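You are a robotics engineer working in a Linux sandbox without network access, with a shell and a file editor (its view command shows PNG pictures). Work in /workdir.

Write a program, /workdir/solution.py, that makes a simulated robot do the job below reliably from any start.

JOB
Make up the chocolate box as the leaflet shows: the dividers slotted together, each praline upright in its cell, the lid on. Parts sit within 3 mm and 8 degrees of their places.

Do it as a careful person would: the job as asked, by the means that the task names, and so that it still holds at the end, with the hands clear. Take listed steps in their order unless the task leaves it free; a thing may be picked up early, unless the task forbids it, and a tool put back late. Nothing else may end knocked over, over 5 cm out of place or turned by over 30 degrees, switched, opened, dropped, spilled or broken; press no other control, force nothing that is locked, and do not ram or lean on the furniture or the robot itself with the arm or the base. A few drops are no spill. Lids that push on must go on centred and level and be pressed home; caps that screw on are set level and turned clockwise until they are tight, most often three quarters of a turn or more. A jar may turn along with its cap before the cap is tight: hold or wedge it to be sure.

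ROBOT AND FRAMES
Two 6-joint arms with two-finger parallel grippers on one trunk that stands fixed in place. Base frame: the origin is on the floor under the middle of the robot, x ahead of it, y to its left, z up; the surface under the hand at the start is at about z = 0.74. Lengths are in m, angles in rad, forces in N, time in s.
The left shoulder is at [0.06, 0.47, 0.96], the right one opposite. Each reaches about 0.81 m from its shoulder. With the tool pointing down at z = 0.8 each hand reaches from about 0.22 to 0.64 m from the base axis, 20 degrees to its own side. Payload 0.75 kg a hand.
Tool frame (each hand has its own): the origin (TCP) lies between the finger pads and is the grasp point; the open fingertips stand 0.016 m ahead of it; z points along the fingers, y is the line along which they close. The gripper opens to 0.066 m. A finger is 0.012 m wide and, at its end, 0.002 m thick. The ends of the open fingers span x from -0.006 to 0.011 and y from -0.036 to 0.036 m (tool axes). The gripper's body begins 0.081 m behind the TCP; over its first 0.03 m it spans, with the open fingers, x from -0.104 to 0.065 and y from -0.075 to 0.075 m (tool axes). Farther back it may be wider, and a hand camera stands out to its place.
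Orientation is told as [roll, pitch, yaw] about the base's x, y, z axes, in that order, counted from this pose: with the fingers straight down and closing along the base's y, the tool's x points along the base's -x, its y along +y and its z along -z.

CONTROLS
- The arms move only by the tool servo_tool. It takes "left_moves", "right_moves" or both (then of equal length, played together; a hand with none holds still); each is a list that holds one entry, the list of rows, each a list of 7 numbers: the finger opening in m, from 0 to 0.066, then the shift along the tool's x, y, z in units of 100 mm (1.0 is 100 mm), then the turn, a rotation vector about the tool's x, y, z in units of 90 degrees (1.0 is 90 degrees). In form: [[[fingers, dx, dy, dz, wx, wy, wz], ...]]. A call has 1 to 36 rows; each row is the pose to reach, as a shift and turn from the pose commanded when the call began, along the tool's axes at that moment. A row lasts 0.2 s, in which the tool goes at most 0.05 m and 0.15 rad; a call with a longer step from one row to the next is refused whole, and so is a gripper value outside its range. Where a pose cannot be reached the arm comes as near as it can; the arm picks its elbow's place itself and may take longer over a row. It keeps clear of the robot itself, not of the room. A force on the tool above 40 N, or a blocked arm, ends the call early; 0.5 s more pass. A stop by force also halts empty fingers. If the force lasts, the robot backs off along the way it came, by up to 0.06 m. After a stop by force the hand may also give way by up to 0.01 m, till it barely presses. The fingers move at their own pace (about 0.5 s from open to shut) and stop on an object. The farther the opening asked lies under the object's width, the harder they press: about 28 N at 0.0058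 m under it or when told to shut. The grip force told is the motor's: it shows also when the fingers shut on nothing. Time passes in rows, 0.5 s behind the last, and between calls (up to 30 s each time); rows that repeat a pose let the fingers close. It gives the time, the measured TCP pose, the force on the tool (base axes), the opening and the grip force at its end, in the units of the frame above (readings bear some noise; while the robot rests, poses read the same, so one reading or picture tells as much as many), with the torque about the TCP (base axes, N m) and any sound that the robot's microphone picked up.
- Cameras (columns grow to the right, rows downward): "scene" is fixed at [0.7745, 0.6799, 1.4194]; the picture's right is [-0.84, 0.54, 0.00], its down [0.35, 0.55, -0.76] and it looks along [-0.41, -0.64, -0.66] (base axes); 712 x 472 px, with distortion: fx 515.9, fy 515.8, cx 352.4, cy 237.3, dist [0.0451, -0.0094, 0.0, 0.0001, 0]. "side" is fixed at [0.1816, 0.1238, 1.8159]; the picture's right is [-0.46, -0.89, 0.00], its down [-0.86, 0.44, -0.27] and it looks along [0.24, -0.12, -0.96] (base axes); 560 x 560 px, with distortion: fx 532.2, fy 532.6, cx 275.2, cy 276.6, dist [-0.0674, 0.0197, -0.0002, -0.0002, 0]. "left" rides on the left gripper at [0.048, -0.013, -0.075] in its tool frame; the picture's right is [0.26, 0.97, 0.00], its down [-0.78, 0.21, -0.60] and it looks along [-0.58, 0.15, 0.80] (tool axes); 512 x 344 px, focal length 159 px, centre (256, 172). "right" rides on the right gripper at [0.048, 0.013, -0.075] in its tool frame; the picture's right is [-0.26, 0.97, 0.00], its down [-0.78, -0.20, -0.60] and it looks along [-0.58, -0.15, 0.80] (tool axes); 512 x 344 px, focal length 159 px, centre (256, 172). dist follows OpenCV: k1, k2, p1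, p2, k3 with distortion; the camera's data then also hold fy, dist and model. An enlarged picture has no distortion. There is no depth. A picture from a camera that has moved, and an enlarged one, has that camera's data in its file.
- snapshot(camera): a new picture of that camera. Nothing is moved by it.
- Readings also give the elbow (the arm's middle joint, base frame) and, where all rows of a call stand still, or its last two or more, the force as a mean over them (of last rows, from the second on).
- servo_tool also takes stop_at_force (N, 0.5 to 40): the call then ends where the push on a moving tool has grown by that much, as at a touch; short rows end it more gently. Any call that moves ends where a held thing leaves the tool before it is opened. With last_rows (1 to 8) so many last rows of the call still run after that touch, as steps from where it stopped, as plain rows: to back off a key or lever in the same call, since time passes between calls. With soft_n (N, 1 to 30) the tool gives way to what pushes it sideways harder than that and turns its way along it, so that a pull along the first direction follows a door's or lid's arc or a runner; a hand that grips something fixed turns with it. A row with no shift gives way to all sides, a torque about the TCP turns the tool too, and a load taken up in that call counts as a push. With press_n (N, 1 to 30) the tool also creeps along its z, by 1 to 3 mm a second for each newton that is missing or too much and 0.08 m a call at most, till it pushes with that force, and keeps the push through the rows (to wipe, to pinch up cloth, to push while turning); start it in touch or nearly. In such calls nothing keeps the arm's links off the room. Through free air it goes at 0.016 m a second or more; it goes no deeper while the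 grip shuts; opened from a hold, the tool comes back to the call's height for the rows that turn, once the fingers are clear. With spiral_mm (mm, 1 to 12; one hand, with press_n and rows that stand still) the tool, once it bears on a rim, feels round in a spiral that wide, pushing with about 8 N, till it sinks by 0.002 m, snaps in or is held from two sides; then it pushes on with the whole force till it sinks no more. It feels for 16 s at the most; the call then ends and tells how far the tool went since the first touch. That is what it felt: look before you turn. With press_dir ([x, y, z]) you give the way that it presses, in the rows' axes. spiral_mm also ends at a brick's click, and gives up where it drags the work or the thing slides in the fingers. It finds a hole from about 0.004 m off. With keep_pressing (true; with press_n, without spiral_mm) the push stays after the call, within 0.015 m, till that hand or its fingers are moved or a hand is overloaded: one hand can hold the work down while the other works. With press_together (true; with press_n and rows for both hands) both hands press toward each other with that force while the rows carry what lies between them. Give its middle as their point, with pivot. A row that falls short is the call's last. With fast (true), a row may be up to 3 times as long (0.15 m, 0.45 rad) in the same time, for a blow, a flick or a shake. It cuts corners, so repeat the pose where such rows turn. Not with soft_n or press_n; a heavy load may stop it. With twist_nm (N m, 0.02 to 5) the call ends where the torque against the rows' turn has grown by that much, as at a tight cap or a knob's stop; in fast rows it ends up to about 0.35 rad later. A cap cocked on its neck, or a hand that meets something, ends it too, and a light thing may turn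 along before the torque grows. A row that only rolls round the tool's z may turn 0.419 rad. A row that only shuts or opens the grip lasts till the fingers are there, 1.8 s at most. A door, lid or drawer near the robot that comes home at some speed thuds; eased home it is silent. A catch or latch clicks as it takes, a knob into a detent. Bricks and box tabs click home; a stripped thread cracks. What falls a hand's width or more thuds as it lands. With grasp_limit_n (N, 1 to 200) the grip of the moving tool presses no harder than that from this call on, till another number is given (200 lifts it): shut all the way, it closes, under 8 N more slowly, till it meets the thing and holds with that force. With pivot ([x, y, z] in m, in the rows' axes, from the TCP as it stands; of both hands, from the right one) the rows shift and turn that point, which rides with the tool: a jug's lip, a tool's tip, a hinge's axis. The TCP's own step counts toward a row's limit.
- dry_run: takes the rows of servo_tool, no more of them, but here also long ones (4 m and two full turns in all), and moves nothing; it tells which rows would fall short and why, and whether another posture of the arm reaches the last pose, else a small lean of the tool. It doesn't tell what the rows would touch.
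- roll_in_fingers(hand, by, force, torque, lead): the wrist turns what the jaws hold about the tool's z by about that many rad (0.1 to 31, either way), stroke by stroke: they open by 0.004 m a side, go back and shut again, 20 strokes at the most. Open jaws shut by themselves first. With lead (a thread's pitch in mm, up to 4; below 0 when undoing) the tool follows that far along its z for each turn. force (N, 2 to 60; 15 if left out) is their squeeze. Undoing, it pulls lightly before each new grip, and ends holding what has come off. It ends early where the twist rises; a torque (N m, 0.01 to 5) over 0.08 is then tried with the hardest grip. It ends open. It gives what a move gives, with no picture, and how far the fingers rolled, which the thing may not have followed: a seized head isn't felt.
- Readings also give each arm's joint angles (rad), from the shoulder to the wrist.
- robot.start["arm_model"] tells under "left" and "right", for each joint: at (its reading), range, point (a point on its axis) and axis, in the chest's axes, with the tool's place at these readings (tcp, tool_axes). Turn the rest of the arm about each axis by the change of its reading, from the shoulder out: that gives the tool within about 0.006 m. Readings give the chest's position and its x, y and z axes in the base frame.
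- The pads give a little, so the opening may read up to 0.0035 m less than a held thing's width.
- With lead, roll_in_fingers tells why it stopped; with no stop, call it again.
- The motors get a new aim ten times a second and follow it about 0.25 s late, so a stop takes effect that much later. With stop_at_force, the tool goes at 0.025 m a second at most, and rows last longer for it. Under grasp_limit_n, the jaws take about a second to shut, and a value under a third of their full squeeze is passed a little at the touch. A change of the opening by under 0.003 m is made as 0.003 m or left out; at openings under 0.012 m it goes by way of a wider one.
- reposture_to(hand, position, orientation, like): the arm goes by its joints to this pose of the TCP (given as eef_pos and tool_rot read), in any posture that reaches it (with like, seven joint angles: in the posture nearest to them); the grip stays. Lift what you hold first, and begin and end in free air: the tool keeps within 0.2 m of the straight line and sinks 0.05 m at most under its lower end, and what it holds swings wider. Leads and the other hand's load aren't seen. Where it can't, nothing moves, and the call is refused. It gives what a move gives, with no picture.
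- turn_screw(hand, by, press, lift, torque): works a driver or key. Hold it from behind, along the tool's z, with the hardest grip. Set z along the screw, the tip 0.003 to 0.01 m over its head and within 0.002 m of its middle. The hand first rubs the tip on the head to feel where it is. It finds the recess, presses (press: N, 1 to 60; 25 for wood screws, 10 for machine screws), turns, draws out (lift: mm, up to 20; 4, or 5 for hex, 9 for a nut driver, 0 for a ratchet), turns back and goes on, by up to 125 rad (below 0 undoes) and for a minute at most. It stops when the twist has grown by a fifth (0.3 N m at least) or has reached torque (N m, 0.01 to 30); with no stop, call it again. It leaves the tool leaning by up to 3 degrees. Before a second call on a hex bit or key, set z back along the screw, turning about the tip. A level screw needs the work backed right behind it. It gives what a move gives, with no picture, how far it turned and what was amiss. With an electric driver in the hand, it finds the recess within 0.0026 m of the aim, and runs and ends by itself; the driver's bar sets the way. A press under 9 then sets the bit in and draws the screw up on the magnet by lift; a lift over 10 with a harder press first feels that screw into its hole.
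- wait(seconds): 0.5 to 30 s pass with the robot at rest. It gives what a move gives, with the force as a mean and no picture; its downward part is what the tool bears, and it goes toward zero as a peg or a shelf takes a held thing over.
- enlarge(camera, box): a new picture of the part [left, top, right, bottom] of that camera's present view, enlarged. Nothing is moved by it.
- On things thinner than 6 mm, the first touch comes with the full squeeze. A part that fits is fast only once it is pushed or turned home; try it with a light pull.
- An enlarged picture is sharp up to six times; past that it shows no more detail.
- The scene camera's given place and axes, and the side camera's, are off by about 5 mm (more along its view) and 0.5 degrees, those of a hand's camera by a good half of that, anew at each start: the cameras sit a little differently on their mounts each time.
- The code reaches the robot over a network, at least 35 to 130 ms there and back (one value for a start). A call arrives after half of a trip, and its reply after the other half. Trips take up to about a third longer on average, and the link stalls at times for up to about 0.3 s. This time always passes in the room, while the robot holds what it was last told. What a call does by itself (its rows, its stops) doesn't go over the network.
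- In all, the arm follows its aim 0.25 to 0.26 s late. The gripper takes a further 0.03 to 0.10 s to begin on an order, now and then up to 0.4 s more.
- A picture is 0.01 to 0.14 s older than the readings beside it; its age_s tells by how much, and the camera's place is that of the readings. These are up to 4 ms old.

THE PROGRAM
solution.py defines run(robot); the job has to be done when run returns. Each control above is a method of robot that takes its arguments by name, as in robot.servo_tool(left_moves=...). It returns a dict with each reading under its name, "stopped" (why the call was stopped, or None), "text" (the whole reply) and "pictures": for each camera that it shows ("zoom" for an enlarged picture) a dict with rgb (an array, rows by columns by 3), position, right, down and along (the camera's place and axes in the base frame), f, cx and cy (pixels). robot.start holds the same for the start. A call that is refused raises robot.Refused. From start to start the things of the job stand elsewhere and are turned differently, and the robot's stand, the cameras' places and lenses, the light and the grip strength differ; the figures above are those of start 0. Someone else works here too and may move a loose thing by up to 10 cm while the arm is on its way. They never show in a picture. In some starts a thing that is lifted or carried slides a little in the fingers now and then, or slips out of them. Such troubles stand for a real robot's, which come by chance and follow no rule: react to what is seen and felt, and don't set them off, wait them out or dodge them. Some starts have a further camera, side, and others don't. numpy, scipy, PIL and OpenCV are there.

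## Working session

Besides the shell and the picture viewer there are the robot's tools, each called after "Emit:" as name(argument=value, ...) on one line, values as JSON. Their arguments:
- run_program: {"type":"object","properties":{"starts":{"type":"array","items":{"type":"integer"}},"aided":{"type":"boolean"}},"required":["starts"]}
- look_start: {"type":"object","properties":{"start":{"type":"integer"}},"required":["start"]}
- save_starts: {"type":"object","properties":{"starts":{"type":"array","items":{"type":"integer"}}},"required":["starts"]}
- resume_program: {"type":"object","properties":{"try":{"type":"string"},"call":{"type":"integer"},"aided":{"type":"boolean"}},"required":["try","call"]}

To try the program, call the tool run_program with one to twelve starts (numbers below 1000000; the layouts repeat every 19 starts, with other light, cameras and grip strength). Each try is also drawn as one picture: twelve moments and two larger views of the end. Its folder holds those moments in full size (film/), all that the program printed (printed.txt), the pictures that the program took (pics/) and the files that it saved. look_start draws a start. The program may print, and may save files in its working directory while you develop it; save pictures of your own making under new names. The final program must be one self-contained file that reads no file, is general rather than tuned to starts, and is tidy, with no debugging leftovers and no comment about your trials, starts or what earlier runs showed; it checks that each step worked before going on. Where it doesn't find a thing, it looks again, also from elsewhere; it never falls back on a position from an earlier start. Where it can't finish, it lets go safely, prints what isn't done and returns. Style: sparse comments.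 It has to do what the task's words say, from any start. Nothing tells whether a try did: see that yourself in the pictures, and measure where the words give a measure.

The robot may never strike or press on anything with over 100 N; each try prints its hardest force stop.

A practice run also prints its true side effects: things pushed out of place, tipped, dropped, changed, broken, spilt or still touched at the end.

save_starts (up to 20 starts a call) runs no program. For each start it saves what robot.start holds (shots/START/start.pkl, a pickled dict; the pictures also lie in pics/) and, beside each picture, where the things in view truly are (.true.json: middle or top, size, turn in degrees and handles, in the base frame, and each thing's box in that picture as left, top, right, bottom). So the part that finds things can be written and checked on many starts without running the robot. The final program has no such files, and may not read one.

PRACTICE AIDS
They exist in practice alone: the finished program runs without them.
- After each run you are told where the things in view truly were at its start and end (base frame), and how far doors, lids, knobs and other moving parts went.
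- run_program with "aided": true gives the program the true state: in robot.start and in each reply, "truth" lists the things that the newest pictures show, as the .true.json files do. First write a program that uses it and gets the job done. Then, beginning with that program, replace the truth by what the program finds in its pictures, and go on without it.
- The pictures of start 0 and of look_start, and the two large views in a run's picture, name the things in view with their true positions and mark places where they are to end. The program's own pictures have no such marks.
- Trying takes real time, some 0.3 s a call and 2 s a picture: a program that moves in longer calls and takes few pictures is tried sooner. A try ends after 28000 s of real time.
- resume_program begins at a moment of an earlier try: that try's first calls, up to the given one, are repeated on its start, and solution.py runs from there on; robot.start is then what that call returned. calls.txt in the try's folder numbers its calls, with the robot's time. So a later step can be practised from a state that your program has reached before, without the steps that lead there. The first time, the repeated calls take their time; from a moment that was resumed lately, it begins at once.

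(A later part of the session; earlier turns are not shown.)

```bash
cd /workdir; cat src/40_arm.py src/70_table.py
```

```text
# ---------------------------------------------------------------- arms

JOINTS = [0, 1, 3, 4, 5, 6]
WIDE = 0.066
WRIST = np.array([0, 0, -0.2])
BASE_FRONT, BASE_TOP, POST = 0.19, 0.855, 0.13


class Chain:
    """Kinematics of one arm."""

    def __init__(self, start, side):
        model = start["arm_model"][side]
        chest = Pose(start["chest position"], Rotation.from_matrix(np.array(start["chest axes"]).T).as_matrix())
        self.rest, self.limits = np.array(model["at"])[JOINTS], np.array(model["range"])[JOINTS]
        self.points = chest @ np.array(model["point"])[JOINTS]
        axes = np.array(model["axis"])[JOINTS] @ chest.R.T
        self.axes = axes / np.linalg.norm(axes, axis=1, keepdims=True)
        self.tool = chest @ Pose(model["tcp"], Rotation.from_matrix(np.array(model["tool_axes"]).T).as_matrix())
        self.shoulder = self.points[1]

    def frames(self, q):
        frames = [Pose()]
        for axis, point, angle in zip(self.axes, self.points, q - self.rest):
            R = turn(axis * angle)
            frames.append(frames[-1] @ Pose(point - R @ point, R))
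        return frames

    def pose(self, q):
        return self.frames(q)[-1] @ self.tool

    def joints(self, goal, seed=None):
        if seed is None:
            swing, way = heading(goal @ WRIST - self.shoulder), self.axes[0, 2]
            q = np.array([way * swing, 0.5, 1.3, 0, 1.3, wrap(way * (swing + np.pi / 2 - heading(goal.R[:, 1])))])
        else:
            q = np.array(seed)
        for _ in range(40):
            frames = self.frames(q)
            pose = frames[-1] @ self.tool
            miss = np.r_[goal.p - pose.p, turn_of(goal.R @ pose.R.T)]
            if np.abs(miss).max() < 1e-6:
                if seed is None:
                    q[5] = wrap(q[5])
                return q
            axes = np.array([f.R @ axis for f, axis in zip(frames, self.axes)])
            points = np.array([f @ point for f, point in zip(frames, self.points)])
            slopes = np.c_[np.cross(axes, pose.p - points), axes].T
            change = np.linalg.solve(slopes.T @ slopes + 1e-6 * np.eye(6), slopes.T @ miss)
            q += change * min(1, 0.4 / np.abs(change).max())
        return None


class Arm:
    """Moves by true poses: offsets hold the calibration; the aim leads each joint by its sag and friction."""

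    def __init__(self, robot, side):
        self.robot, self.side, self.chain = robot, side, Chain(robot.start, side)
        self.outward = np.sign(self.chain.shoulder[1])
        self.offsets, self.way, self.learned = np.zeros(6), np.zeros(6), np.zeros((2, 6))
        self.opening = WIDE
        self.read(robot.start)
        self.lens = View(robot.start["pictures"][side])
        self.given_mount = self.mount = self.chain.pose(self.q).inv @ self.lens.pose
        self.anchor()

    def read(self, reply):
        R = Rotation.from_euler("xyz", reply[self.side + "_tool_rot"]).as_matrix() @ pointing_down(0)
        self.q = np.array(reply[self.side + "_joint angles"])[JOINTS]
        exact = self.chain.joints(Pose(reply[self.side + "_eef_pos"], R), self.q)
        self.q = self.q if exact is None else exact
        self.gap = reply[self.side + "_finger_gap"]
        self.force = np.array(reply[self.side + "_wrist_force"])
        self.reply = reply

    @property
    def pose(self):
        return self.chain.pose(self.q + self.offsets)

    @property
    def camera(self):
        return self.pose @ self.mount

    def lead(self, q, way):
        out = norm((self.chain.pose(q) @ WRIST - self.chain.shoulder)[:2]) - 0.4
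        sag = np.array([0, -0.8 - 3.3 * out, -0.48, 0, 0, 0])
        friction = np.array([0.1, 0.75 + 1.5 * out, 0.32, 0.2, 0.27, 0.22])
        return (sag + way * friction) * DEG + ((1 - way) * self.learned[0] + (1 + way) * self.learned[1]) / 2

    def bearing(self, point):
        return heading(point - self.chain.shoulder)

    def stretch(self, pose):
        return norm(pose @ WRIST - self.chain.shoulder)

    def can(self, pose, most=0.58):
        """Whether the pose is within easy reach, clear of the robot's base and of the wrist's singular posture."""
        hand = pose @ HAND_POINTS
        at_post = np.linalg.norm(hand[:, :2] - self.chain.shoulder[:2], axis=1) < POST
        if self.stretch(pose) > most or (at_post | (hand[:, 0] < BASE_FRONT) & (hand[:, 2] < BASE_TOP)).any():
            return False
        q = self.chain.joints(pose)
        return q is not None and q[4] > 0.15 and bool(((q > self.chain.limits[:, 0] + 0.12) & (q < self.chain.limits[:, 1] - 0.12)).all())

    def hulls(self):
        pose, frames = self.pose, self.chain.frames(self.q + self.offsets)
        cube = np.array(cuboid(*[(-0.045, 0.045)] * 3))
        forearm = np.vstack([frames[3] @ self.chain.points[2] + cube, pose @ WRIST + cube])
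        return [pose @ hull for hull in finger_hulls(self.gap) + HAND_HULLS] + [forearm]

    def play(self, aims, **options):
        """Plays joint aims as rows; tells whether they ran to their end."""
        for first in range(0, len(aims), 36):
            origin, rows = self.chain.pose(self.aim).inv, []
            for self.aim in aims[first:first + 36]:
                step = (origin @ self.chain.pose(self.aim)).vector
                rows.append([float(v) for v in (self.opening, *step[:3] * 10, *step[3:] * 2 / np.pi)])
            self.read(self.robot.servo_tool(**{self.side + "_moves": [rows]}, **options))
            shortfall = max(map(float, re.findall(r"short by ([\d.]+) m", self.reply["text"])), default=0)
            if 'out of reach' in self.reply['text']: log('SHORTFALL',[l for l in self.reply['text'].splitlines() if 'reach' in l])  #DBG
            if self.reply["stopped"] or shortfall > 2.5 * MM:
                log('STOP',self.side,self.reply["stopped"],self.force,self.reply['t'],self.pose)  #DBG
                return False
        return True

    def send(self, aims, **options):
        if not self.play(aims, **options):
            reason = self.reply["stopped"] or "out of reach"
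            self.back_off()
            raise Stopped(f"the {self.side} arm was stopped: {reason}")

    def anchor(self):
        """Rows count from a command that cannot be read; this sets it outright."""
        self.aim = self.q + self.lead(self.q, self.way)
        pose = self.chain.pose(self.aim)
        angles = Rotation.from_matrix(pose.R @ pointing_down(0)).as_euler("xyz")
        before=self.q  #DBG
        with suppress(self.robot.Refused):
            self.read(self.robot.reposture_to(hand=self.side, position=pose.p.tolist(), orientation=angles.tolist(),
                                              like=list(self.reply[self.side + "_joint angles"])))
        log('anchor',self.side,((self.q-before)/DEG).round(1),(self.learned/DEG).round(1).tolist(),self.reply['stopped'])  #DBG

    def back_off(self):
        start = self.aim = self.q
        end = self.chain.joints(self.chain.pose(start) + UP * 0.04, start)
        self.play([start + (end - start) * k / 6 for k in range(1, 7)] if end is not None else [start])
        self.way = np.sign(self.q - start) * (np.abs(self.q - start) > 0.3 * DEG)
        self.anchor()

    def learn(self, before):
        lag = self.aim - self.q - self.lead(self.q, self.way)
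        for row, way in zip(self.learned, (-1, 1)):
            row += 0.3 * np.clip(lag, -0.6 * DEG, 0.6 * DEG) * (self.way == way) * ((self.q - before) * way > 0.25 * DEG)

    def follow(self, path, **options):
        """Leads the joints along these true angles."""
        aims, aim, at, before = [], self.aim, self.q.copy(), self.q
        for q in path:
            q = q - self.offsets
            go = np.abs(q - at) > 0.1 * DEG
            self.way, at = np.where(go, np.sign(q - at), self.way), np.where(go, q, at)
            last, aim = aim, np.where(go, q + self.lead(q, self.way), aim)
            count = self.rows_between(last, aim, 0.048, 0.145)
            aims += [last + (aim - last) * k / count for k in range(1, count + 1)]
        self.send(aims, **options)
        self.learn(before)

    def rows_between(self, a, b, shift, angle):
        for count in range(1, 200):
            poses = [self.chain.pose(a + (b - a) * k / count) for k in range(count + 1)]
            steps = np.array([(p.inv @ q).vector for p, q in zip(poses, poses[1:])])
            over = max(np.linalg.norm(steps[:, :3], axis=1).max() / shift, np.linalg.norm(steps[:, 3:], axis=1).max() / angle)
            if over <= 1:
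                break
        return count

    def line(self, *goals, step=0.02, **options):
        path, q, at = [], self.q + self.offsets, self.pose
        for goal in goals:
            spin = turn_of(goal.R @ at.R.T)
            count = int(max(norm(goal.p - at.p) / step, norm(spin) / min(0.12, 12 * step))) + 1
            for k in np.arange(1, count + 1) / count:
                q = self.chain.joints(Pose(at.p + (goal.p - at.p) * k, turn(spin * k) @ at.R), q)
                if q is None:
                    raise Trouble("a place is out of reach")
                path.append(q)
            at = goal
        self.follow(path, **options)

    def slopes(self, point):
        """How each joint moves a point of the tool outward, sideways and up, and how it turns the tool about z."""
        frames = self.chain.frames(self.q + self.offsets)
        axes = np.array([f.R @ axis for f, axis in zip(frames, self.chain.axes)])
        pivots = np.array([f @ pivot for f, pivot in zip(frames, self.chain.points)])
        R = about_z(self.bearing(self.pose.p))
        return np.c_[np.cross(axes, self.pose @ point - pivots) @ R, axes[:, 2]].T, R

    def trim(self, goal, point=(0, 0, 0), within=(0.6, 0.6, 1.2), tries=16):
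        """Brings a point of the tool within so many mm (outward, sideways, up) of its goal.

        The joints stick and slip by about a millimetre, so it tries repeatedly and with as few as will do."""
        within, extra = np.r_[np.array(within) * MM, 0.7 * DEG], np.zeros(6)
        trail=[]  #DBG
        for attempt in range(tries + 1):
            slopes, R = self.slopes(point)
            miss = np.r_[(goal @ point - self.pose @ point) @ R, turn_of(goal.R @ self.pose.R.T)[2]]
            trail.append(miss[:3]*1e3)  #DBG
            good = (np.abs(miss) < within * max(1, 2 * attempt / tries)).all()
            if good or attempt == tries or norm(miss[:3]) > 0.02:
                log('     trim',attempt,good,(miss/[MM,MM,MM,DEG]).round(1),np.min(trail,0).round(1),np.max(trail,0).round(1))  #DBG
                return good
            joints = np.array([4 if abs(slopes[0, 4]) > 0.11 else 2, 0, 1, 5])
            change, active = np.zeros(6), np.zeros(4, bool)
            for _ in range(3):
                active |= np.abs(miss - slopes @ change) > 0.9 * within
                change[joints[active]] = np.linalg.lstsq(slopes[active][:, joints[active]], miss[active], rcond=0.02)[0]
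            change *= min(1, 1.5 * DEG / np.abs(change).max())
            before, self.way = self.q, np.sign(change)
            extra *= np.sign(extra) == self.way
            self.send([self.q + 0.8 * change + extra + self.lead(self.q, self.way)])
            self.learn(before)
            stuck = (self.q - before) * self.way < 0.35 * np.abs(change)
            extra = stuck * np.clip(extra + self.way * np.array([0.07, 0.14, 0.1, 0, 0.13, 0.15]) * DEG, -DEG, DEG)

    def swing(self, goal, step=0.035, **options):
        a, b = self.q + self.offsets, self.chain.joints(goal)
        if b is None:
            raise Trouble("a place is out of reach")
        count = self.rows_between(a, b, step, 4 * step)
        self.follow([a + (b - a) * k / count for k in range(1, count + 1)], **options)

    def carry(self, goal):
        """Across at the greater of the two heights."""
        height = max(self.pose.p[2], goal.p[2])
        self.line(self.pose + UP * (height - self.pose.p[2]))
        self.swing(goal + UP * (height - goal.p[2]), step=0.025)
        self.line(goal)

    def grip(self, opening, **options):
        self.opening = opening
        self.send([self.aim], **options)


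# ---------------------------------------------------------------- what stands where; the box

TIP = 16 * MM
PAD = np.array([2.5 * MM, 0, TIP])
RESTING = (0.02, 0.02, 6 * MM, 5 * DEG, 5 * DEG, 0.2)
LEVEL = (0.02, 0.02, 0.7 * MM, 0.3 * DEG, 0.3 * DEG, 0.2)


def pinch(x, y, z, yaw, lean=0.0):
    """Tool pose with the fingertips at this point."""
    return Pose([x, y, z], pointing_down(yaw, lean)) @ Pose([0, 0, -TIP])


def apart(a, b):
    """Distance and angle between two poses of a thing whose ends are alike."""
    change = (b.inv @ turned_like(a, b)).vector
    return norm(change[:3]), norm(change[3:])


def both_ways(pose):
    return [pose, pose @ flat(0, 0, 0, np.pi)]


class Table(Cell):
    def __init__(self, robot):
        super().__init__(robot)
        self.lid, self.dividers, self.sweets, self.packed = None, {LONG: [], SHORT: []}, [], []
        self.relief = None

    # ------------------------------------------------------------ finding

    def searches(self, arm, near):
        """Sets of pictures of a growing area."""
        views = []
        for side, slant in ((0, 0), (0.6, 0.3), (-0.6, 0.3)):
            if self.visit(arm, self.viewpoint(arm, near, 0.3, side, slant)):
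                views.append(self.look(arm))
                yield views
        for each in self.arms:
            self.park(each)
        yield self.survey()

    def close_up(self, arm, shape, guess, stuffs, sigma, reach=(6, 3, 1.5, 1), others=()):
        view = self.zoom(arm, corners(shape, guess))
        fit = Fit([view], shape, guess, stuffs, sigma, reach, others=others)
        log('close',arm.side,view.n,fit.pose,round(fit.share,2),fit.count); keep(view,[(shape,fit.pose)],[fit])  #DBG
        return fit

    def clear_ground(self, *spared):
        things = [(self.box, 163, 83), (self.lid, 168, 88)]
        things += [(pose, kind.length, 20) for kind, poses in self.dividers.items() for pose in poses]
        clear = (self.front > 0) & (GRID[..., 0] < 0.72) & ~self.leaflet
        for pose, length, width in things:
            if pose is not None and not any(pose is other for other in spared):
                clear &= ~footprint(pose, length + 20, width + 24)
        return clear

    def chart(self, spared=None):
        """Notes how high things stand on the table, but for the praline at spared."""
        heights = np.where(self.mats, BOARD, TABLE) + np.minimum(np.cumsum(self.leaflet, 0) * CELL * 2.2, 0.2)
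        heights[~self.clear_ground(self.box) & (self.front > 0) & (GRID[..., 0] < 0.72) & ~self.leaflet] = BOARD + 0.04
        heights[footprint(self.box, 169, 89)] = TABLE + RIM
        for point in self.sweets:
            if spared is None or norm(point - spared) > 0.012:
                heights[np.linalg.norm(GRID - point[:2], axis=-1) < 0.016] = point[2] + 0.013
        self.relief = heights.astype(np.float32)

    def clearance(self, tool, gap):
        points = tool @ np.vstack([finger_points(gap), HAND_POINTS])
        at = np.clip(np.round((points[:, :2] - GRID[0, 0]) / CELL).astype(int), 0, np.array(GRID.shape[:2]) - 1)
        return (points[:, 2] - self.relief[at[:, 0], at[:, 1]]).min()

    def open_ground(self, arm):
        """Points on level ground with room round them, the handiest first."""
        ground = self.relief
        uneven = (cv2.morphologyEx(ground, cv2.MORPH_GRADIENT, np.ones((3, 3))) > 0) | (ground > BOARD + MM) | (self.front < 0.02)
        room = cv2.distanceTransform((~uneven).astype(np.uint8), cv2.DIST_L2, 3) * CELL
        value = np.minimum(room, 0.07) - 2 * (np.linalg.norm(GRID - arm.chain.shoulder[:2], axis=-1) - 0.43) ** 2
        value -= 0.02 * np.abs(GRID[..., 1] - 0.25 * arm.outward) + (room < 0.02)
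        for _ in range(6):
            at = np.unravel_index(value.argmax(), value.shape)
            value[np.linalg.norm(GRID - GRID[at], axis=-1) < 0.05] = -9
            yield np.r_[GRID[at], ground[at]]

    def let_go(self, arm):
        """Sets down what the hand still holds, and parks it."""
        if arm.opening == 0 and arm.gap > 0.3 * MM:
            self.chart()
            point = next(self.open_ground(arm))
            self.travel(arm, pinch(*point + UP * 0.017, arm.bearing(point)))
            arm.grip(0.04)
        self.rise(arm)
        arm.opening = WIDE
        self.park(arm)

    def box_in(self, views):
        for guess in [self.box] + box_candidates(views, bool(self.packed)):
            fit = Fit(views, BOX, turned_like(guess, self.box), [RED], FREE, (8, 4, 2), 4 * MM, self.contents(guess))
            if fit.share > 0.55 and not (self.lid and norm(fit.pose.p - self.lid.p) < 0.06):
                return level(fit.pose, fit.pose.p[2])
        return None

    def find_box(self, arm):
        for views in self.searches(arm, self.box.p):
            guess = self.box_in(views)
            if guess:
                self.box = guess
                self.visit(arm, self.viewpoint(arm, guess.p + UP * RIM / 2, 0.22))
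                fit = self.close_up(arm, BOX, guess, [RED], FREE, others=self.contents(guess))
                if fit.share > 0.6:
                    self.box = fit.pose
                    return
        raise Trouble("the box is not found")

    def sweets_in(self, views):
        views = [copy(view) for view in views]
        for view in views:
            view.hidden = view.hidden.copy()
            for shape, pose in ((BOX, self.box), (LID, self.lid)):
                if pose and view.depth(corners(shape, pose)).min() > 0:
                    view.paint(view.hidden, corners(shape, pose))
        return praline_candidates(views, self.clear_ground())

    def contents(self, box):
        return [(shape, box @ place) for shape, place in self.packed]

    def lid_in(self, views):
        guesses = [guess + UP * rise for guess in lid_candidates(views) if self.packed or norm(guess.p - self.box.p) > 0.06
                   for rise in ((0,) if norm(guess.p - self.box.p) > 0.1 else (0, 0.012, 0.024))]
        fits = [Fit(views, LID, guess, [RED], RESTING, (8, 5, 3, 2), 4 * MM) for guess in guesses]
        return max((fit for fit in fits if fit.share > 0.35), key=lambda fit: fit.count).pose if any(fit.share > 0.35 for fit in fits) else None

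    def find_dividers(self, views, kind):
        self.dividers[kind] = []
        clear = self.clear_ground(self.lid) & (np.linalg.norm(GRID - self.left.chain.shoulder[:2], axis=-1) < 0.66)
        if self.lid:
            clear &= ~footprint(self.lid, 184, 60)
        guesses = divider_candidates(views, kind.length, clear)[:1 if kind is LONG else 3]
        self.dividers[kind] = [Fit(views, kind, guess, [SHINE], STANDING, (3, 2), 3 * MM).pose for guess in guesses]

    def take_stock(self):
        views = self.survey()
        own = [view for view in views if view.pose.p[1] > -0.05]
        self.front = table_front(views)
        self.mats, self.leaflet = ground_marks(views)
        self.mats &= ~footprint(self.box, 185, 105)
        self.lid = self.lid_in(own)
        self.find_dividers(own, LONG)
        self.find_dividers(own, SHORT)
        self.sweets = self.sweets_in(views)
        log('stock',.16-self.front[0,340],self.lid,list(self.dividers.values()),np.array(self.sweets)[:,:2].round(3).tolist())  #DBG

    # ------------------------------------------------------------ the box

    def standing_things(self):
        taken = ~self.clear_ground(self.box)
        for sweet in self.sweets[:9]:
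            taken |= np.linalg.norm(GRID - sweet[:2], axis=-1) < 0.022
        return taken

    def work_spot(self):
        """A place on the bare table where both hands reach all of the box."""
        taken = (self.standing_things() | self.mats | (self.front < 4 * MM)).astype(np.float32)
        left, right = (arm.chain.shoulder[:2] for arm in self.arms)
        facing = np.arctan2(GRID[..., 1] - left[1], GRID[..., 0] - left[0])

        def score(mean):
            R = about_z(mean.yaw)[:2, :2]
            to_left = np.max([np.linalg.norm(GRID + R @ [x, 0] - left, axis=-1) for x in (-0.04, 0.04)], 0)
            to_right = np.max([np.linalg.norm(GRID + R @ c - right, axis=-1) for c in np.array(cuboid((-0.06, 0.06), (-0.02, 0.02), (0,)))[:, :2]], 0)
            cost = (np.maximum(to_left - 0.53, 0) / 0.03) ** 2 + (np.maximum(to_right - 0.6, 0) / 0.06) ** 2 + (wrap(mean.yaw - facing, np.pi) / 0.8) ** 2
            return 8 - cost - 3000 * mean(taken, border(163, 83, -99, 4)) - 30 * mean(taken, border(163, 83, -99, 14))

        value, spot = matches(score, TABLE, 1, 0, np.arange(0, 180, 7.5) * DEG)[0]
        log('spot',spot,value)  #DBG
        if value < -8:
            raise Trouble("there is no room for the box")
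        return spot

    def bring_box(self, arm):
        for _ in range(6):
            try:
                self.find_box(arm)
                distance, angle = apart(self.box, self.spot)
                if distance < 0.012 and angle < 6 * DEG:
                    return
                self.carry_box(arm, self.spot)
            except Stopped:
                self.let_go(arm)
        raise Trouble("the box could not be brought within reach")

    def carry_box(self, arm, spot):
        walls = [(x, y, 0) for x in range(-50, 51, 20) for y in (-40.25, 40.25)] + cuboid((-80.25, 80.25), (-10, 10), (90,))
        depth, opening = (8 * MM, 0.013) if self.packed else (14 * MM, 0.03)
        options = []
        for x, y, yaw in walls:
            for lean in np.arange(0, 0.65, 0.1):
                for back in (0, 180):
                    grip = pinch(x * MM, y * MM, RIM - depth, (yaw + back) * DEG, lean)
                    for goal in both_ways(spot) + [flat(*spot.p + [0.06, 0, 0], self.box.yaw)]:
                        stretch = max(arm.stretch(self.box @ grip), arm.stretch(goal @ grip))
                        cost = (np.hypot(x, y) / 50) ** 2 + (lean / 0.3) ** 2 + (max(stretch - 0.53, 0) / 0.03) ** 2
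                        cost += abs(wrap(goal.yaw - self.box.yaw)) + 50 * (apart(goal, spot)[0] > 0.01)
                        options += [(cost, grip, goal)] if stretch < 0.58 else []
        options.sort(key=lambda option: option[0])
        for _, grip, goal in options:
            spin = wrap(goal.yaw - self.box.yaw)
            way = [flat(*(self.box.p + (goal.p - self.box.p) * k), self.box.yaw + spin * k) for k in np.linspace(0, 1, 7)]
            if all(arm.can(pose @ grip + UP * 0.03, 0.59) for pose in way):
                break
        else:
            raise Trouble("the box is out of reach")
        taken = self.standing_things()
        lift = UP * (0.04 if any((footprint(pose, 175, 95) & taken).any() for pose in way) else 0.018)
        log('carry',grip,goal,lift)  #DBG
        arm.opening = 0.03
        self.travel(arm, self.box @ grip + UP * 0.03)
        fit = self.close_up(arm, BOX, self.box, [RED], STANDING, others=self.contents(self.box))
        arm.opening = opening
        if fit.share < 0.5:
            return
        arm.line(fit.pose @ grip + UP * 0.018, fit.pose @ grip)
        arm.trim(fit.pose @ grip, within=(1.5, 1.5, 1.5))
        arm.grip(0, grasp_limit_n=200)
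        log('wall',arm.gap)  #DBG
        if 0.4 * MM < arm.gap < 4 * MM:
            arm.line(arm.pose + lift, *[pose @ grip + lift for pose in way[1:]])
            arm.line(goal @ grip + UP * MM, step=0.008)
            self.box = goal
        arm.grip(min(opening, 0.02))
        arm.line(arm.pose + UP * 0.035)
        arm.opening = WIDE

    def station(self):
        """Sets the right hand's camera beside the box."""
        for side in (0, 0.3, -0.3):
            pose = self.viewpoint(self.right, self.box.p + UP * RIM, 0.33, side, 0.45, ahead=0.45)
            self.right.opening = WIDE
            if pose and (norm(pose.p - self.right.pose.p) < 0.03 or self.visit(self.right, pose)):
                return
        raise Trouble("there is no view of the box")

    def watch(self, things=()):
        """Both hands' views of the box and of things at it, in the left arm's frame; None if the box is gone."""
        views, poses = [], []
        points = np.vstack([corners(BOX, self.box)] + [corners(*thing) for thing in things])
        for arm in self.arms:
            view = self.zoom(arm, points)
            fit = Fit([view], BOX, level(self.box, TABLE), [RED], LEVEL, (8, 4, 2, 1), others=self.contents(self.box) + list(things))
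            log('  watch',arm.side,view.n,fit.pose,round(fit.share,2),fit.count); keep(view,[(BOX,fit.pose)],[fit])  #DBG
            if fit.share < 0.45:
                return None
            views.append(view)
            poses.append(fit.pose)
        self.box = poses[0]
        views[1].pose = poses[0] @ poses[1].inv @ views[1].pose
        self.mask(views[1], self.right)
        return views

    def recover_box(self):
        """Finds the box with the right hand and sets it back, while the left one waits aside."""
        self.park(self.left)
        self.bring_box(self.right)
        self.station()
```

```bash
cd /workdir; cat src/75_dividers.py src/90_run.py
```

```text
# ---------------------------------------------------------------- dividers

LONG_PLACE = flat(0, 0, FLOOR, 0)
SHORT_PLACES = [flat(x * MM, 0, FLOOR, np.pi / 2) for x in (0, 40, -40)]
IN_HOLDER = (1 * MM, 2 * MM, 0.5 * MM, 1.5 * DEG, 0.1 * DEG, 1.5 * DEG)
IN_HAND = (4 * MM, 0.5 * MM, 4 * MM, 2 * DEG, 4 * DEG, 0.5 * DEG)
KNOWN_IN_HAND = (0.3 * MM, 0.4 * MM, 0.2 * MM, 0.3 * DEG, 0.2 * DEG, 0.4 * DEG)
IN_BOX = (0.5 * MM, 3 * MM, 3 * MM, 2 * DEG, 1 * DEG, 3 * DEG)
ENTRY = RIM - FLOOR


def shifted(pose, lengthwise=(0,), up=(0,)):
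    return [pose @ Pose([x * MM, 0, z * MM]) for x in lengthwise for z in up]


class DividerStep:
    """The left hand sets one divider, watched by the right hand's camera."""

    def __init__(self, table, kind, place):
        self.table, self.arm, self.kind, self.place = table, table.left, kind, place
        self.held, self.inside, self.lost_at = None, False, None
        self.strict, self.bias, self.along, self.depth = 3, np.zeros(3), kind.along, kind.depth

    def run(self):
        for _ in range(16):
            try:
                if self.holds():
                    if self.enter():
                        self.seat()
                elif not self.inside:
                    self.fetch()
                elif self.correct():
                    return self.table.packed.append((self.kind, self.place))
            except Stopped:
                self.lost_at = self.arm.pose.p
        raise Trouble("a divider could not be set")

    def grasp(self, pose):
        arm = self.arm
        tool = level(pose, pose.p[2]) @ pinch(self.along, 0, DIVIDER_HEIGHT - self.depth, 0)
        lean = np.clip((arm.stretch(tool) - 0.58) / 0.2, 0, 0.07)
        R = turn(np.cross(tool.p - arm.chain.shoulder, UP) / arm.stretch(tool) * lean)
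        return Pose(tool @ [0, 0, TIP], R @ tool.R) @ Pose([0, 0, -TIP])

    def handy(self, pose):
        """The way round in which the hand best reaches it."""
        ways = [way for way in both_ways(pose) if self.arm.can(self.grasp(way) + UP * 0.04, 0.6)]
        if not ways:
            raise Trouble("a divider is out of reach")
        return min(ways, key=lambda way: abs(wrap(way.yaw - self.arm.bearing(way.p))))

    def pinch(self, pose):
        arm, goal = self.arm, self.grasp(pose)
        arm.opening = 0.016
        arm.line(goal + UP * 0.012, goal, step=0.006)
        arm.trim(goal, (0, 0, TIP), (0.8, 0.8, 1.2), 8)
        self.held = Pose((arm.pose.inv @ pose).p * [1, 0, 1], goal.R.T @ level(pose, 0).R)
        arm.grip(0, grasp_limit_n=200)
        log('pinched',round(arm.gap*1e3,2),arm.pose.inv@pose)  #DBG
        return self.holds()

    def holds(self):
        return self.arm.opening == 0 and 0.2 * MM < self.arm.gap < 3.5 * MM

    def let_go(self):
        arm = self.arm
        arm.grip(0.014)
        arm.line(arm.pose + UP * 0.016, arm.pose + UP * 0.046, step=0.008)

    def fetch(self):
        table, arm, kind = self.table, self.arm, self.kind
        if self.lost_at is not None or not table.dividers[kind]:
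            self.search(arm.chain.shoulder + [0.38, -0.15, 0] if self.lost_at is None else self.lost_at)
        pose = self.handy(table.dividers[kind].pop())
        self.lost_at = pose.p
        arm.opening = 0.036
        table.travel(arm, self.grasp(pose) + UP * 0.05)
        for shifts, sigma, reach in ((range(-21, 22, 7), STANDING, (8, 4, 2, 1)), ((0,), IN_HOLDER, (3, 1.5, 1))):
            view = table.zoom(arm, corners(kind, pose), (8 + max(shifts)) * MM)
            fit = Fit.best([view], [*kind, *kind.holder], shifted(pose, shifts), [SHINE, GOLD], sigma, reach)
            log('close',view.n,fit.pose,round(fit.share,2),fit.count); keep(view,[(kind,fit.pose)],[fit])  #DBG
            if fit.share < 0.4:
                return
            pose = fit.pose
            arm.line(self.grasp(pose) + UP * 0.02, step=0.01)
        if self.pinch(pose):
            arm.line(arm.pose + UP * 0.012, step=0.006)
        else:
            self.let_go()

    def search(self, near):
        self.arm.opening = WIDE
        for views in self.table.searches(self.arm, np.r_[near[:2], TABLE]):
            self.table.find_dividers(views, self.kind)
            if self.table.dividers[self.kind]:
                return self.table.station()
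        raise Trouble("a divider is not found")

    def tool(self, height, askew=0):
        return self.table.box @ (self.place + self.bias) @ flat(0, 0, height, askew * self.kind.skew) @ self.held.inv

    def fit(self, views, guesses, sigma, reach):
        table = self.table
        others = [(BOX, table.box)] + [(kind, table.box @ place) for kind, place in table.packed
                                       if kind is not self.kind or norm(place.p - self.place.p) > MM]
        fit = Fit.best(views, self.kind, guesses, [SHINE, GOLD], sigma, reach, others=others)
        log('  fit: hand',self.arm.pose.inv@fit.pose,'place',(table.box@self.place).inv@turned_like(fit.pose,table.box@self.place),round(fit.share,2),fit.count,self.arm.force); [keep(v,[(self.kind,fit.pose)],[fit]) for v in views]  #DBG
        return fit

    def measure(self, sigma):
        """Measures the box and the divider in the hand; tells whether both were seen."""
        guess = self.arm.pose @ self.held
        views = self.table.watch([(self.kind, guess)])
        if not views:
            return False
        fit = self.fit(views, [guess], sigma, (4, 2, 1))
        if fit.share < 0.6 and sigma is IN_HAND:
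            tilted = [guess @ moved([0, 0, 0, 0, angle * DEG, 0]) for angle in (-8, 0, 8)]
            fit = self.fit(views, [pose for each in tilted for pose in shifted(each, (-12, -6, 0, 6, 12), (0, -5))], sigma, (4, 2, 1))
        if fit.share > 0.4:
            self.held = self.arm.pose.inv @ fit.pose
        if self.kind is SHORT:
            self.find_slot(views)
        return True

    def find_slot(self, views):
        """Shifts the aim toward where the long divider stands."""
        table = self.table
        others = [(BOX, table.box), (SHORT, self.arm.pose @ self.held)] + table.contents(table.box)[1:]
        fit = Fit(views, LONG, table.box @ LONG_PLACE, [SHINE, GOLD], (0.5 * MM, 2 * MM, 0.3 * MM, 1 * DEG, 0.2 * DEG, 2 * DEG), (3, 1.5, 1), others=others)
        slot = table.box.inv @ fit.pose @ [self.place.p[0], 0, DIVIDER_HEIGHT / 2]
        log('  slot',slot*1e3,round(fit.share,2),fit.count); [keep(v,[(LONG,fit.pose)],[fit]) for v in views]  #DBG
        if fit.share > 0.5:
            self.bias = np.clip(slot - self.place.p, -1.2 * MM, 1.2 * MM) * [0.5, 1, 0]

    def choose_way(self):
        table, arm, best = self.table, self.arm, None
        for self.place in both_ways(self.place):
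            tool = self.tool(0)
            cost = arm.stretch(tool) + 0.02 * tool.R[:, 0] @ (table.box.p - table.right.camera.p)
            if all(arm.can(self.tool(0.04, askew), 0.595) for askew in (0, 1)) and (best is None or cost < best[0]):
                best = cost, self.place
        if best is None:
            raise Trouble("the box is out of reach")
        self.place = best[1]

    def aim(self, height, askew, within):
        """Tells whether it got there; it backs off from what it lands on."""
        arm, goal, middle = self.arm, self.tool(height, askew), self.held @ [0, 0, DIVIDER_HEIGHT / 2]
        arm.line(goal, step=0.004)
        if (arm.pose @ middle - goal @ middle)[2] > 4.5 * MM:
            log('  blocked',height,goal.inv@arm.pose,arm.force)  #DBG
            arm.line(arm.pose + UP * 0.004)
            return False
        arm.trim(goal, middle, within)
        return True

    def enter(self):
        """Lowers the divider askew between the walls and turns it straight there; tells whether it got in."""
        table, arm = self.table, self.arm
        low = 0.005 if self.kind is LONG else ENTRY - 0.003
        self.choose_way()
        table.travel(arm, self.tool(ENTRY + 0.012, 1))
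        if not self.measure(IN_HAND):
            table.recover_box()
            return False
        self.inside = True
        return (self.aim(ENTRY + 0.003, 1, (1.2, 1.2, 1.5)) and self.measure(IN_HAND) and self.aim(ENTRY + 0.003, 1, (1.2, 1.2, 1.5))
                and self.aim(low, 1, (0.9, 0.9, 1)) and self.aim(low, 0, (0.8, 0.8, 1.2)))

    def seat(self):
        """Lowers it to the floor, a short one through the slots, and lets go."""
        arm = self.arm
        above = 0.0015 if self.kind is LONG else 0.0125
        for attempt in range(4):
            arm.line(self.tool(above + 0.001), step=0.004)
            self.measure(KNOWN_IN_HAND)
            if self.aim(above, 0, (0.6, 0.6, 1.2)) and self.kind is SHORT:
                arm.line(self.tool(0.006), step=0.003)
                log('  mouth',(self.table.box @ self.place).inv @ arm.pose @ self.held,arm.force)  #DBG
                arm.trim(self.tool(0.005), self.held.p, (1.2, 1.2, 1.8), 6)
                if arm.pose.p[2] < self.tool(0.008).p[2]:
                    arm.line(self.tool(0.001), step=0.003)
            miss = (self.table.box @ self.place).inv @ arm.pose @ self.held
            log('  seat',attempt,miss,arm.force,round(arm.gap*1e3,2))  #DBG
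            if not self.holds() or miss.p[2] < 0.0075:
                break
        self.let_go()

    def inspect(self):
        """Where the divider stands, from its place."""
        table, arm = self.table, self.arm
        for _ in range(3):
            above = self.grasp(self.handy(table.box @ self.place)) + UP * 0.046
            aside = table.box.R[:, 0] * 0.055 * (self.kind is SHORT)
            arm.opening = WIDE
            table.travel(arm, min(above + aside, above + -aside, key=arm.stretch))
            views = table.watch([(self.kind, table.box @ self.place)])
            if views:
                place = table.box @ self.place
                turned = [place @ flat(0, 0, 0, angle * DEG) for angle in (-13, -6, 6, 13) if self.kind is SHORT]
                fit = self.fit(views, shifted(place, up=(0, 5, 10)) + turned, IN_BOX, (4, 2, 1))
                return place.inv @ fit.pose if fit.share > 0.5 else None
            table.recover_box()
        raise Trouble("the box is not seen")

    def correct(self):
        """Tells whether the divider sits in its place; if it is off, sets it anew."""
        miss = self.inspect()
        if miss is None:
            raise Trouble("a divider has fallen")
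        aside = max(abs((miss @ [x, 0, 0.01])[1]) for x in (-0.04, 0.04))
        log(' CHECK',self.kind.length,miss,round(aside*1e3,1))  #DBG
        centred = self.kind is SHORT or aside < 1.4 * MM and (abs((miss @ [0, 0, 0.01])[1]) < 0.8 * MM or self.strict <= 0)
        if centred and aside < 2.5 * MM and miss.p[2] < 2 * MM and miss.tilt < 6 * DEG:
            return True
        self.strict -= 1
        pose = self.handy(self.table.box @ self.place @ miss)
        self.place = turned_like(self.place, self.table.box.inv @ pose)
        self.table.travel(self.arm, self.grasp(pose) + UP * 0.03)
        if self.pinch(pose):
            self.seat()
        else:
            self.let_go()
        return False

    def straighten(self):
        """Squares a short divider again that has turned during packing; there is little room between the pralines."""
        arm, self.along, self.depth = self.arm, 10 * MM, 4.5 * MM
        for _ in range(3):
            miss = self.inspect()
            log(' SQUARE',miss,true_miss(self.table,0,self.place))  #DBG
            if miss is None or abs(miss.yaw) < 4 * DEG:
                return
            goal = self.grasp(self.handy(self.table.box @ self.place))
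            arm.opening = 0.0122
            self.table.travel(arm, goal + UP * 0.03)
            for pose in (goal + UP * 0.009, goal):
                arm.line(pose, step=0.005)
                arm.trim(pose, (0, 0, TIP), (0.8, 0.6, 1), 10)
            arm.grip(0, grasp_limit_n=200)
            log('  squared',arm.gap,goal.inv@arm.pose)  #DBG
            arm.grip(0.0122)
            arm.line(arm.pose + UP * 0.016, arm.pose + UP * 0.046, step=0.008)


# ---------------------------------------------------------------- the job

def steps(table):
    sweets, shorts = PralineWork(table), [DividerStep(table, SHORT, place) for place in SHORT_PLACES]

    def set_out():
        table.park(table.right)
        table.spot = table.work_spot()
        table.bring_box(table.left)
        table.park(table.left)
        table.station()

    def pralines():
        table.park(table.left)
        for colour, place in sweets.cells():
            if all(norm(place.p - other.p) > MM for _, other in table.packed):
                sweets.pack(colour, place)

    def squaring():
        table.station()
        for short in shorts:
            short.straighten()

    return [("finding the box", table.calibrate), ("finding the parts", table.take_stock), ("finding the pralines", sweets.take_stock),
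            ("bringing the box within reach", set_out), ("the long divider", DividerStep(table, LONG, LONG_PLACE).run),
            *[(f"short divider {k + 1}", short.run) for k, short in enumerate(shorts)],
            ("the pralines", pralines), ("checking the dividers", squaring), ("the lid", LidStep(table).run)]


def persist(step):
    for _ in range(2):
        try:
            return step()
        except Stopped:
            continue
    return step()


def run(robot):
    table = Table(robot)
    left_to_do = steps(table)
    try:
        while left_to_do:
            table.tag=left_to_do[0][0]; log('STEP',table.tag,table.left.reply['t'])  #DBG
            persist(left_to_do[0][1])
            left_to_do.pop(0)
        print("The chocolate box is made up.")
    except (Trouble, robot.Refused) as trouble:
        import traceback; log(traceback.format_exc())  #DBG
        print(f"Stopped: {trouble}. Not done: {', '.join(name for name, _ in left_to_do)}.")
    except Exception: import traceback; log(traceback.format_exc()); print(traceback.format_exc()[-300:])  #DBG
    for arm in table.arms:
        try:
            persist(partial(table.let_go, arm))
        except (Trouble, robot.Refused) as trouble:
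            print(f"The {arm.side} hand is not clear: {trouble}.")
    dump(table)  #DBG
```

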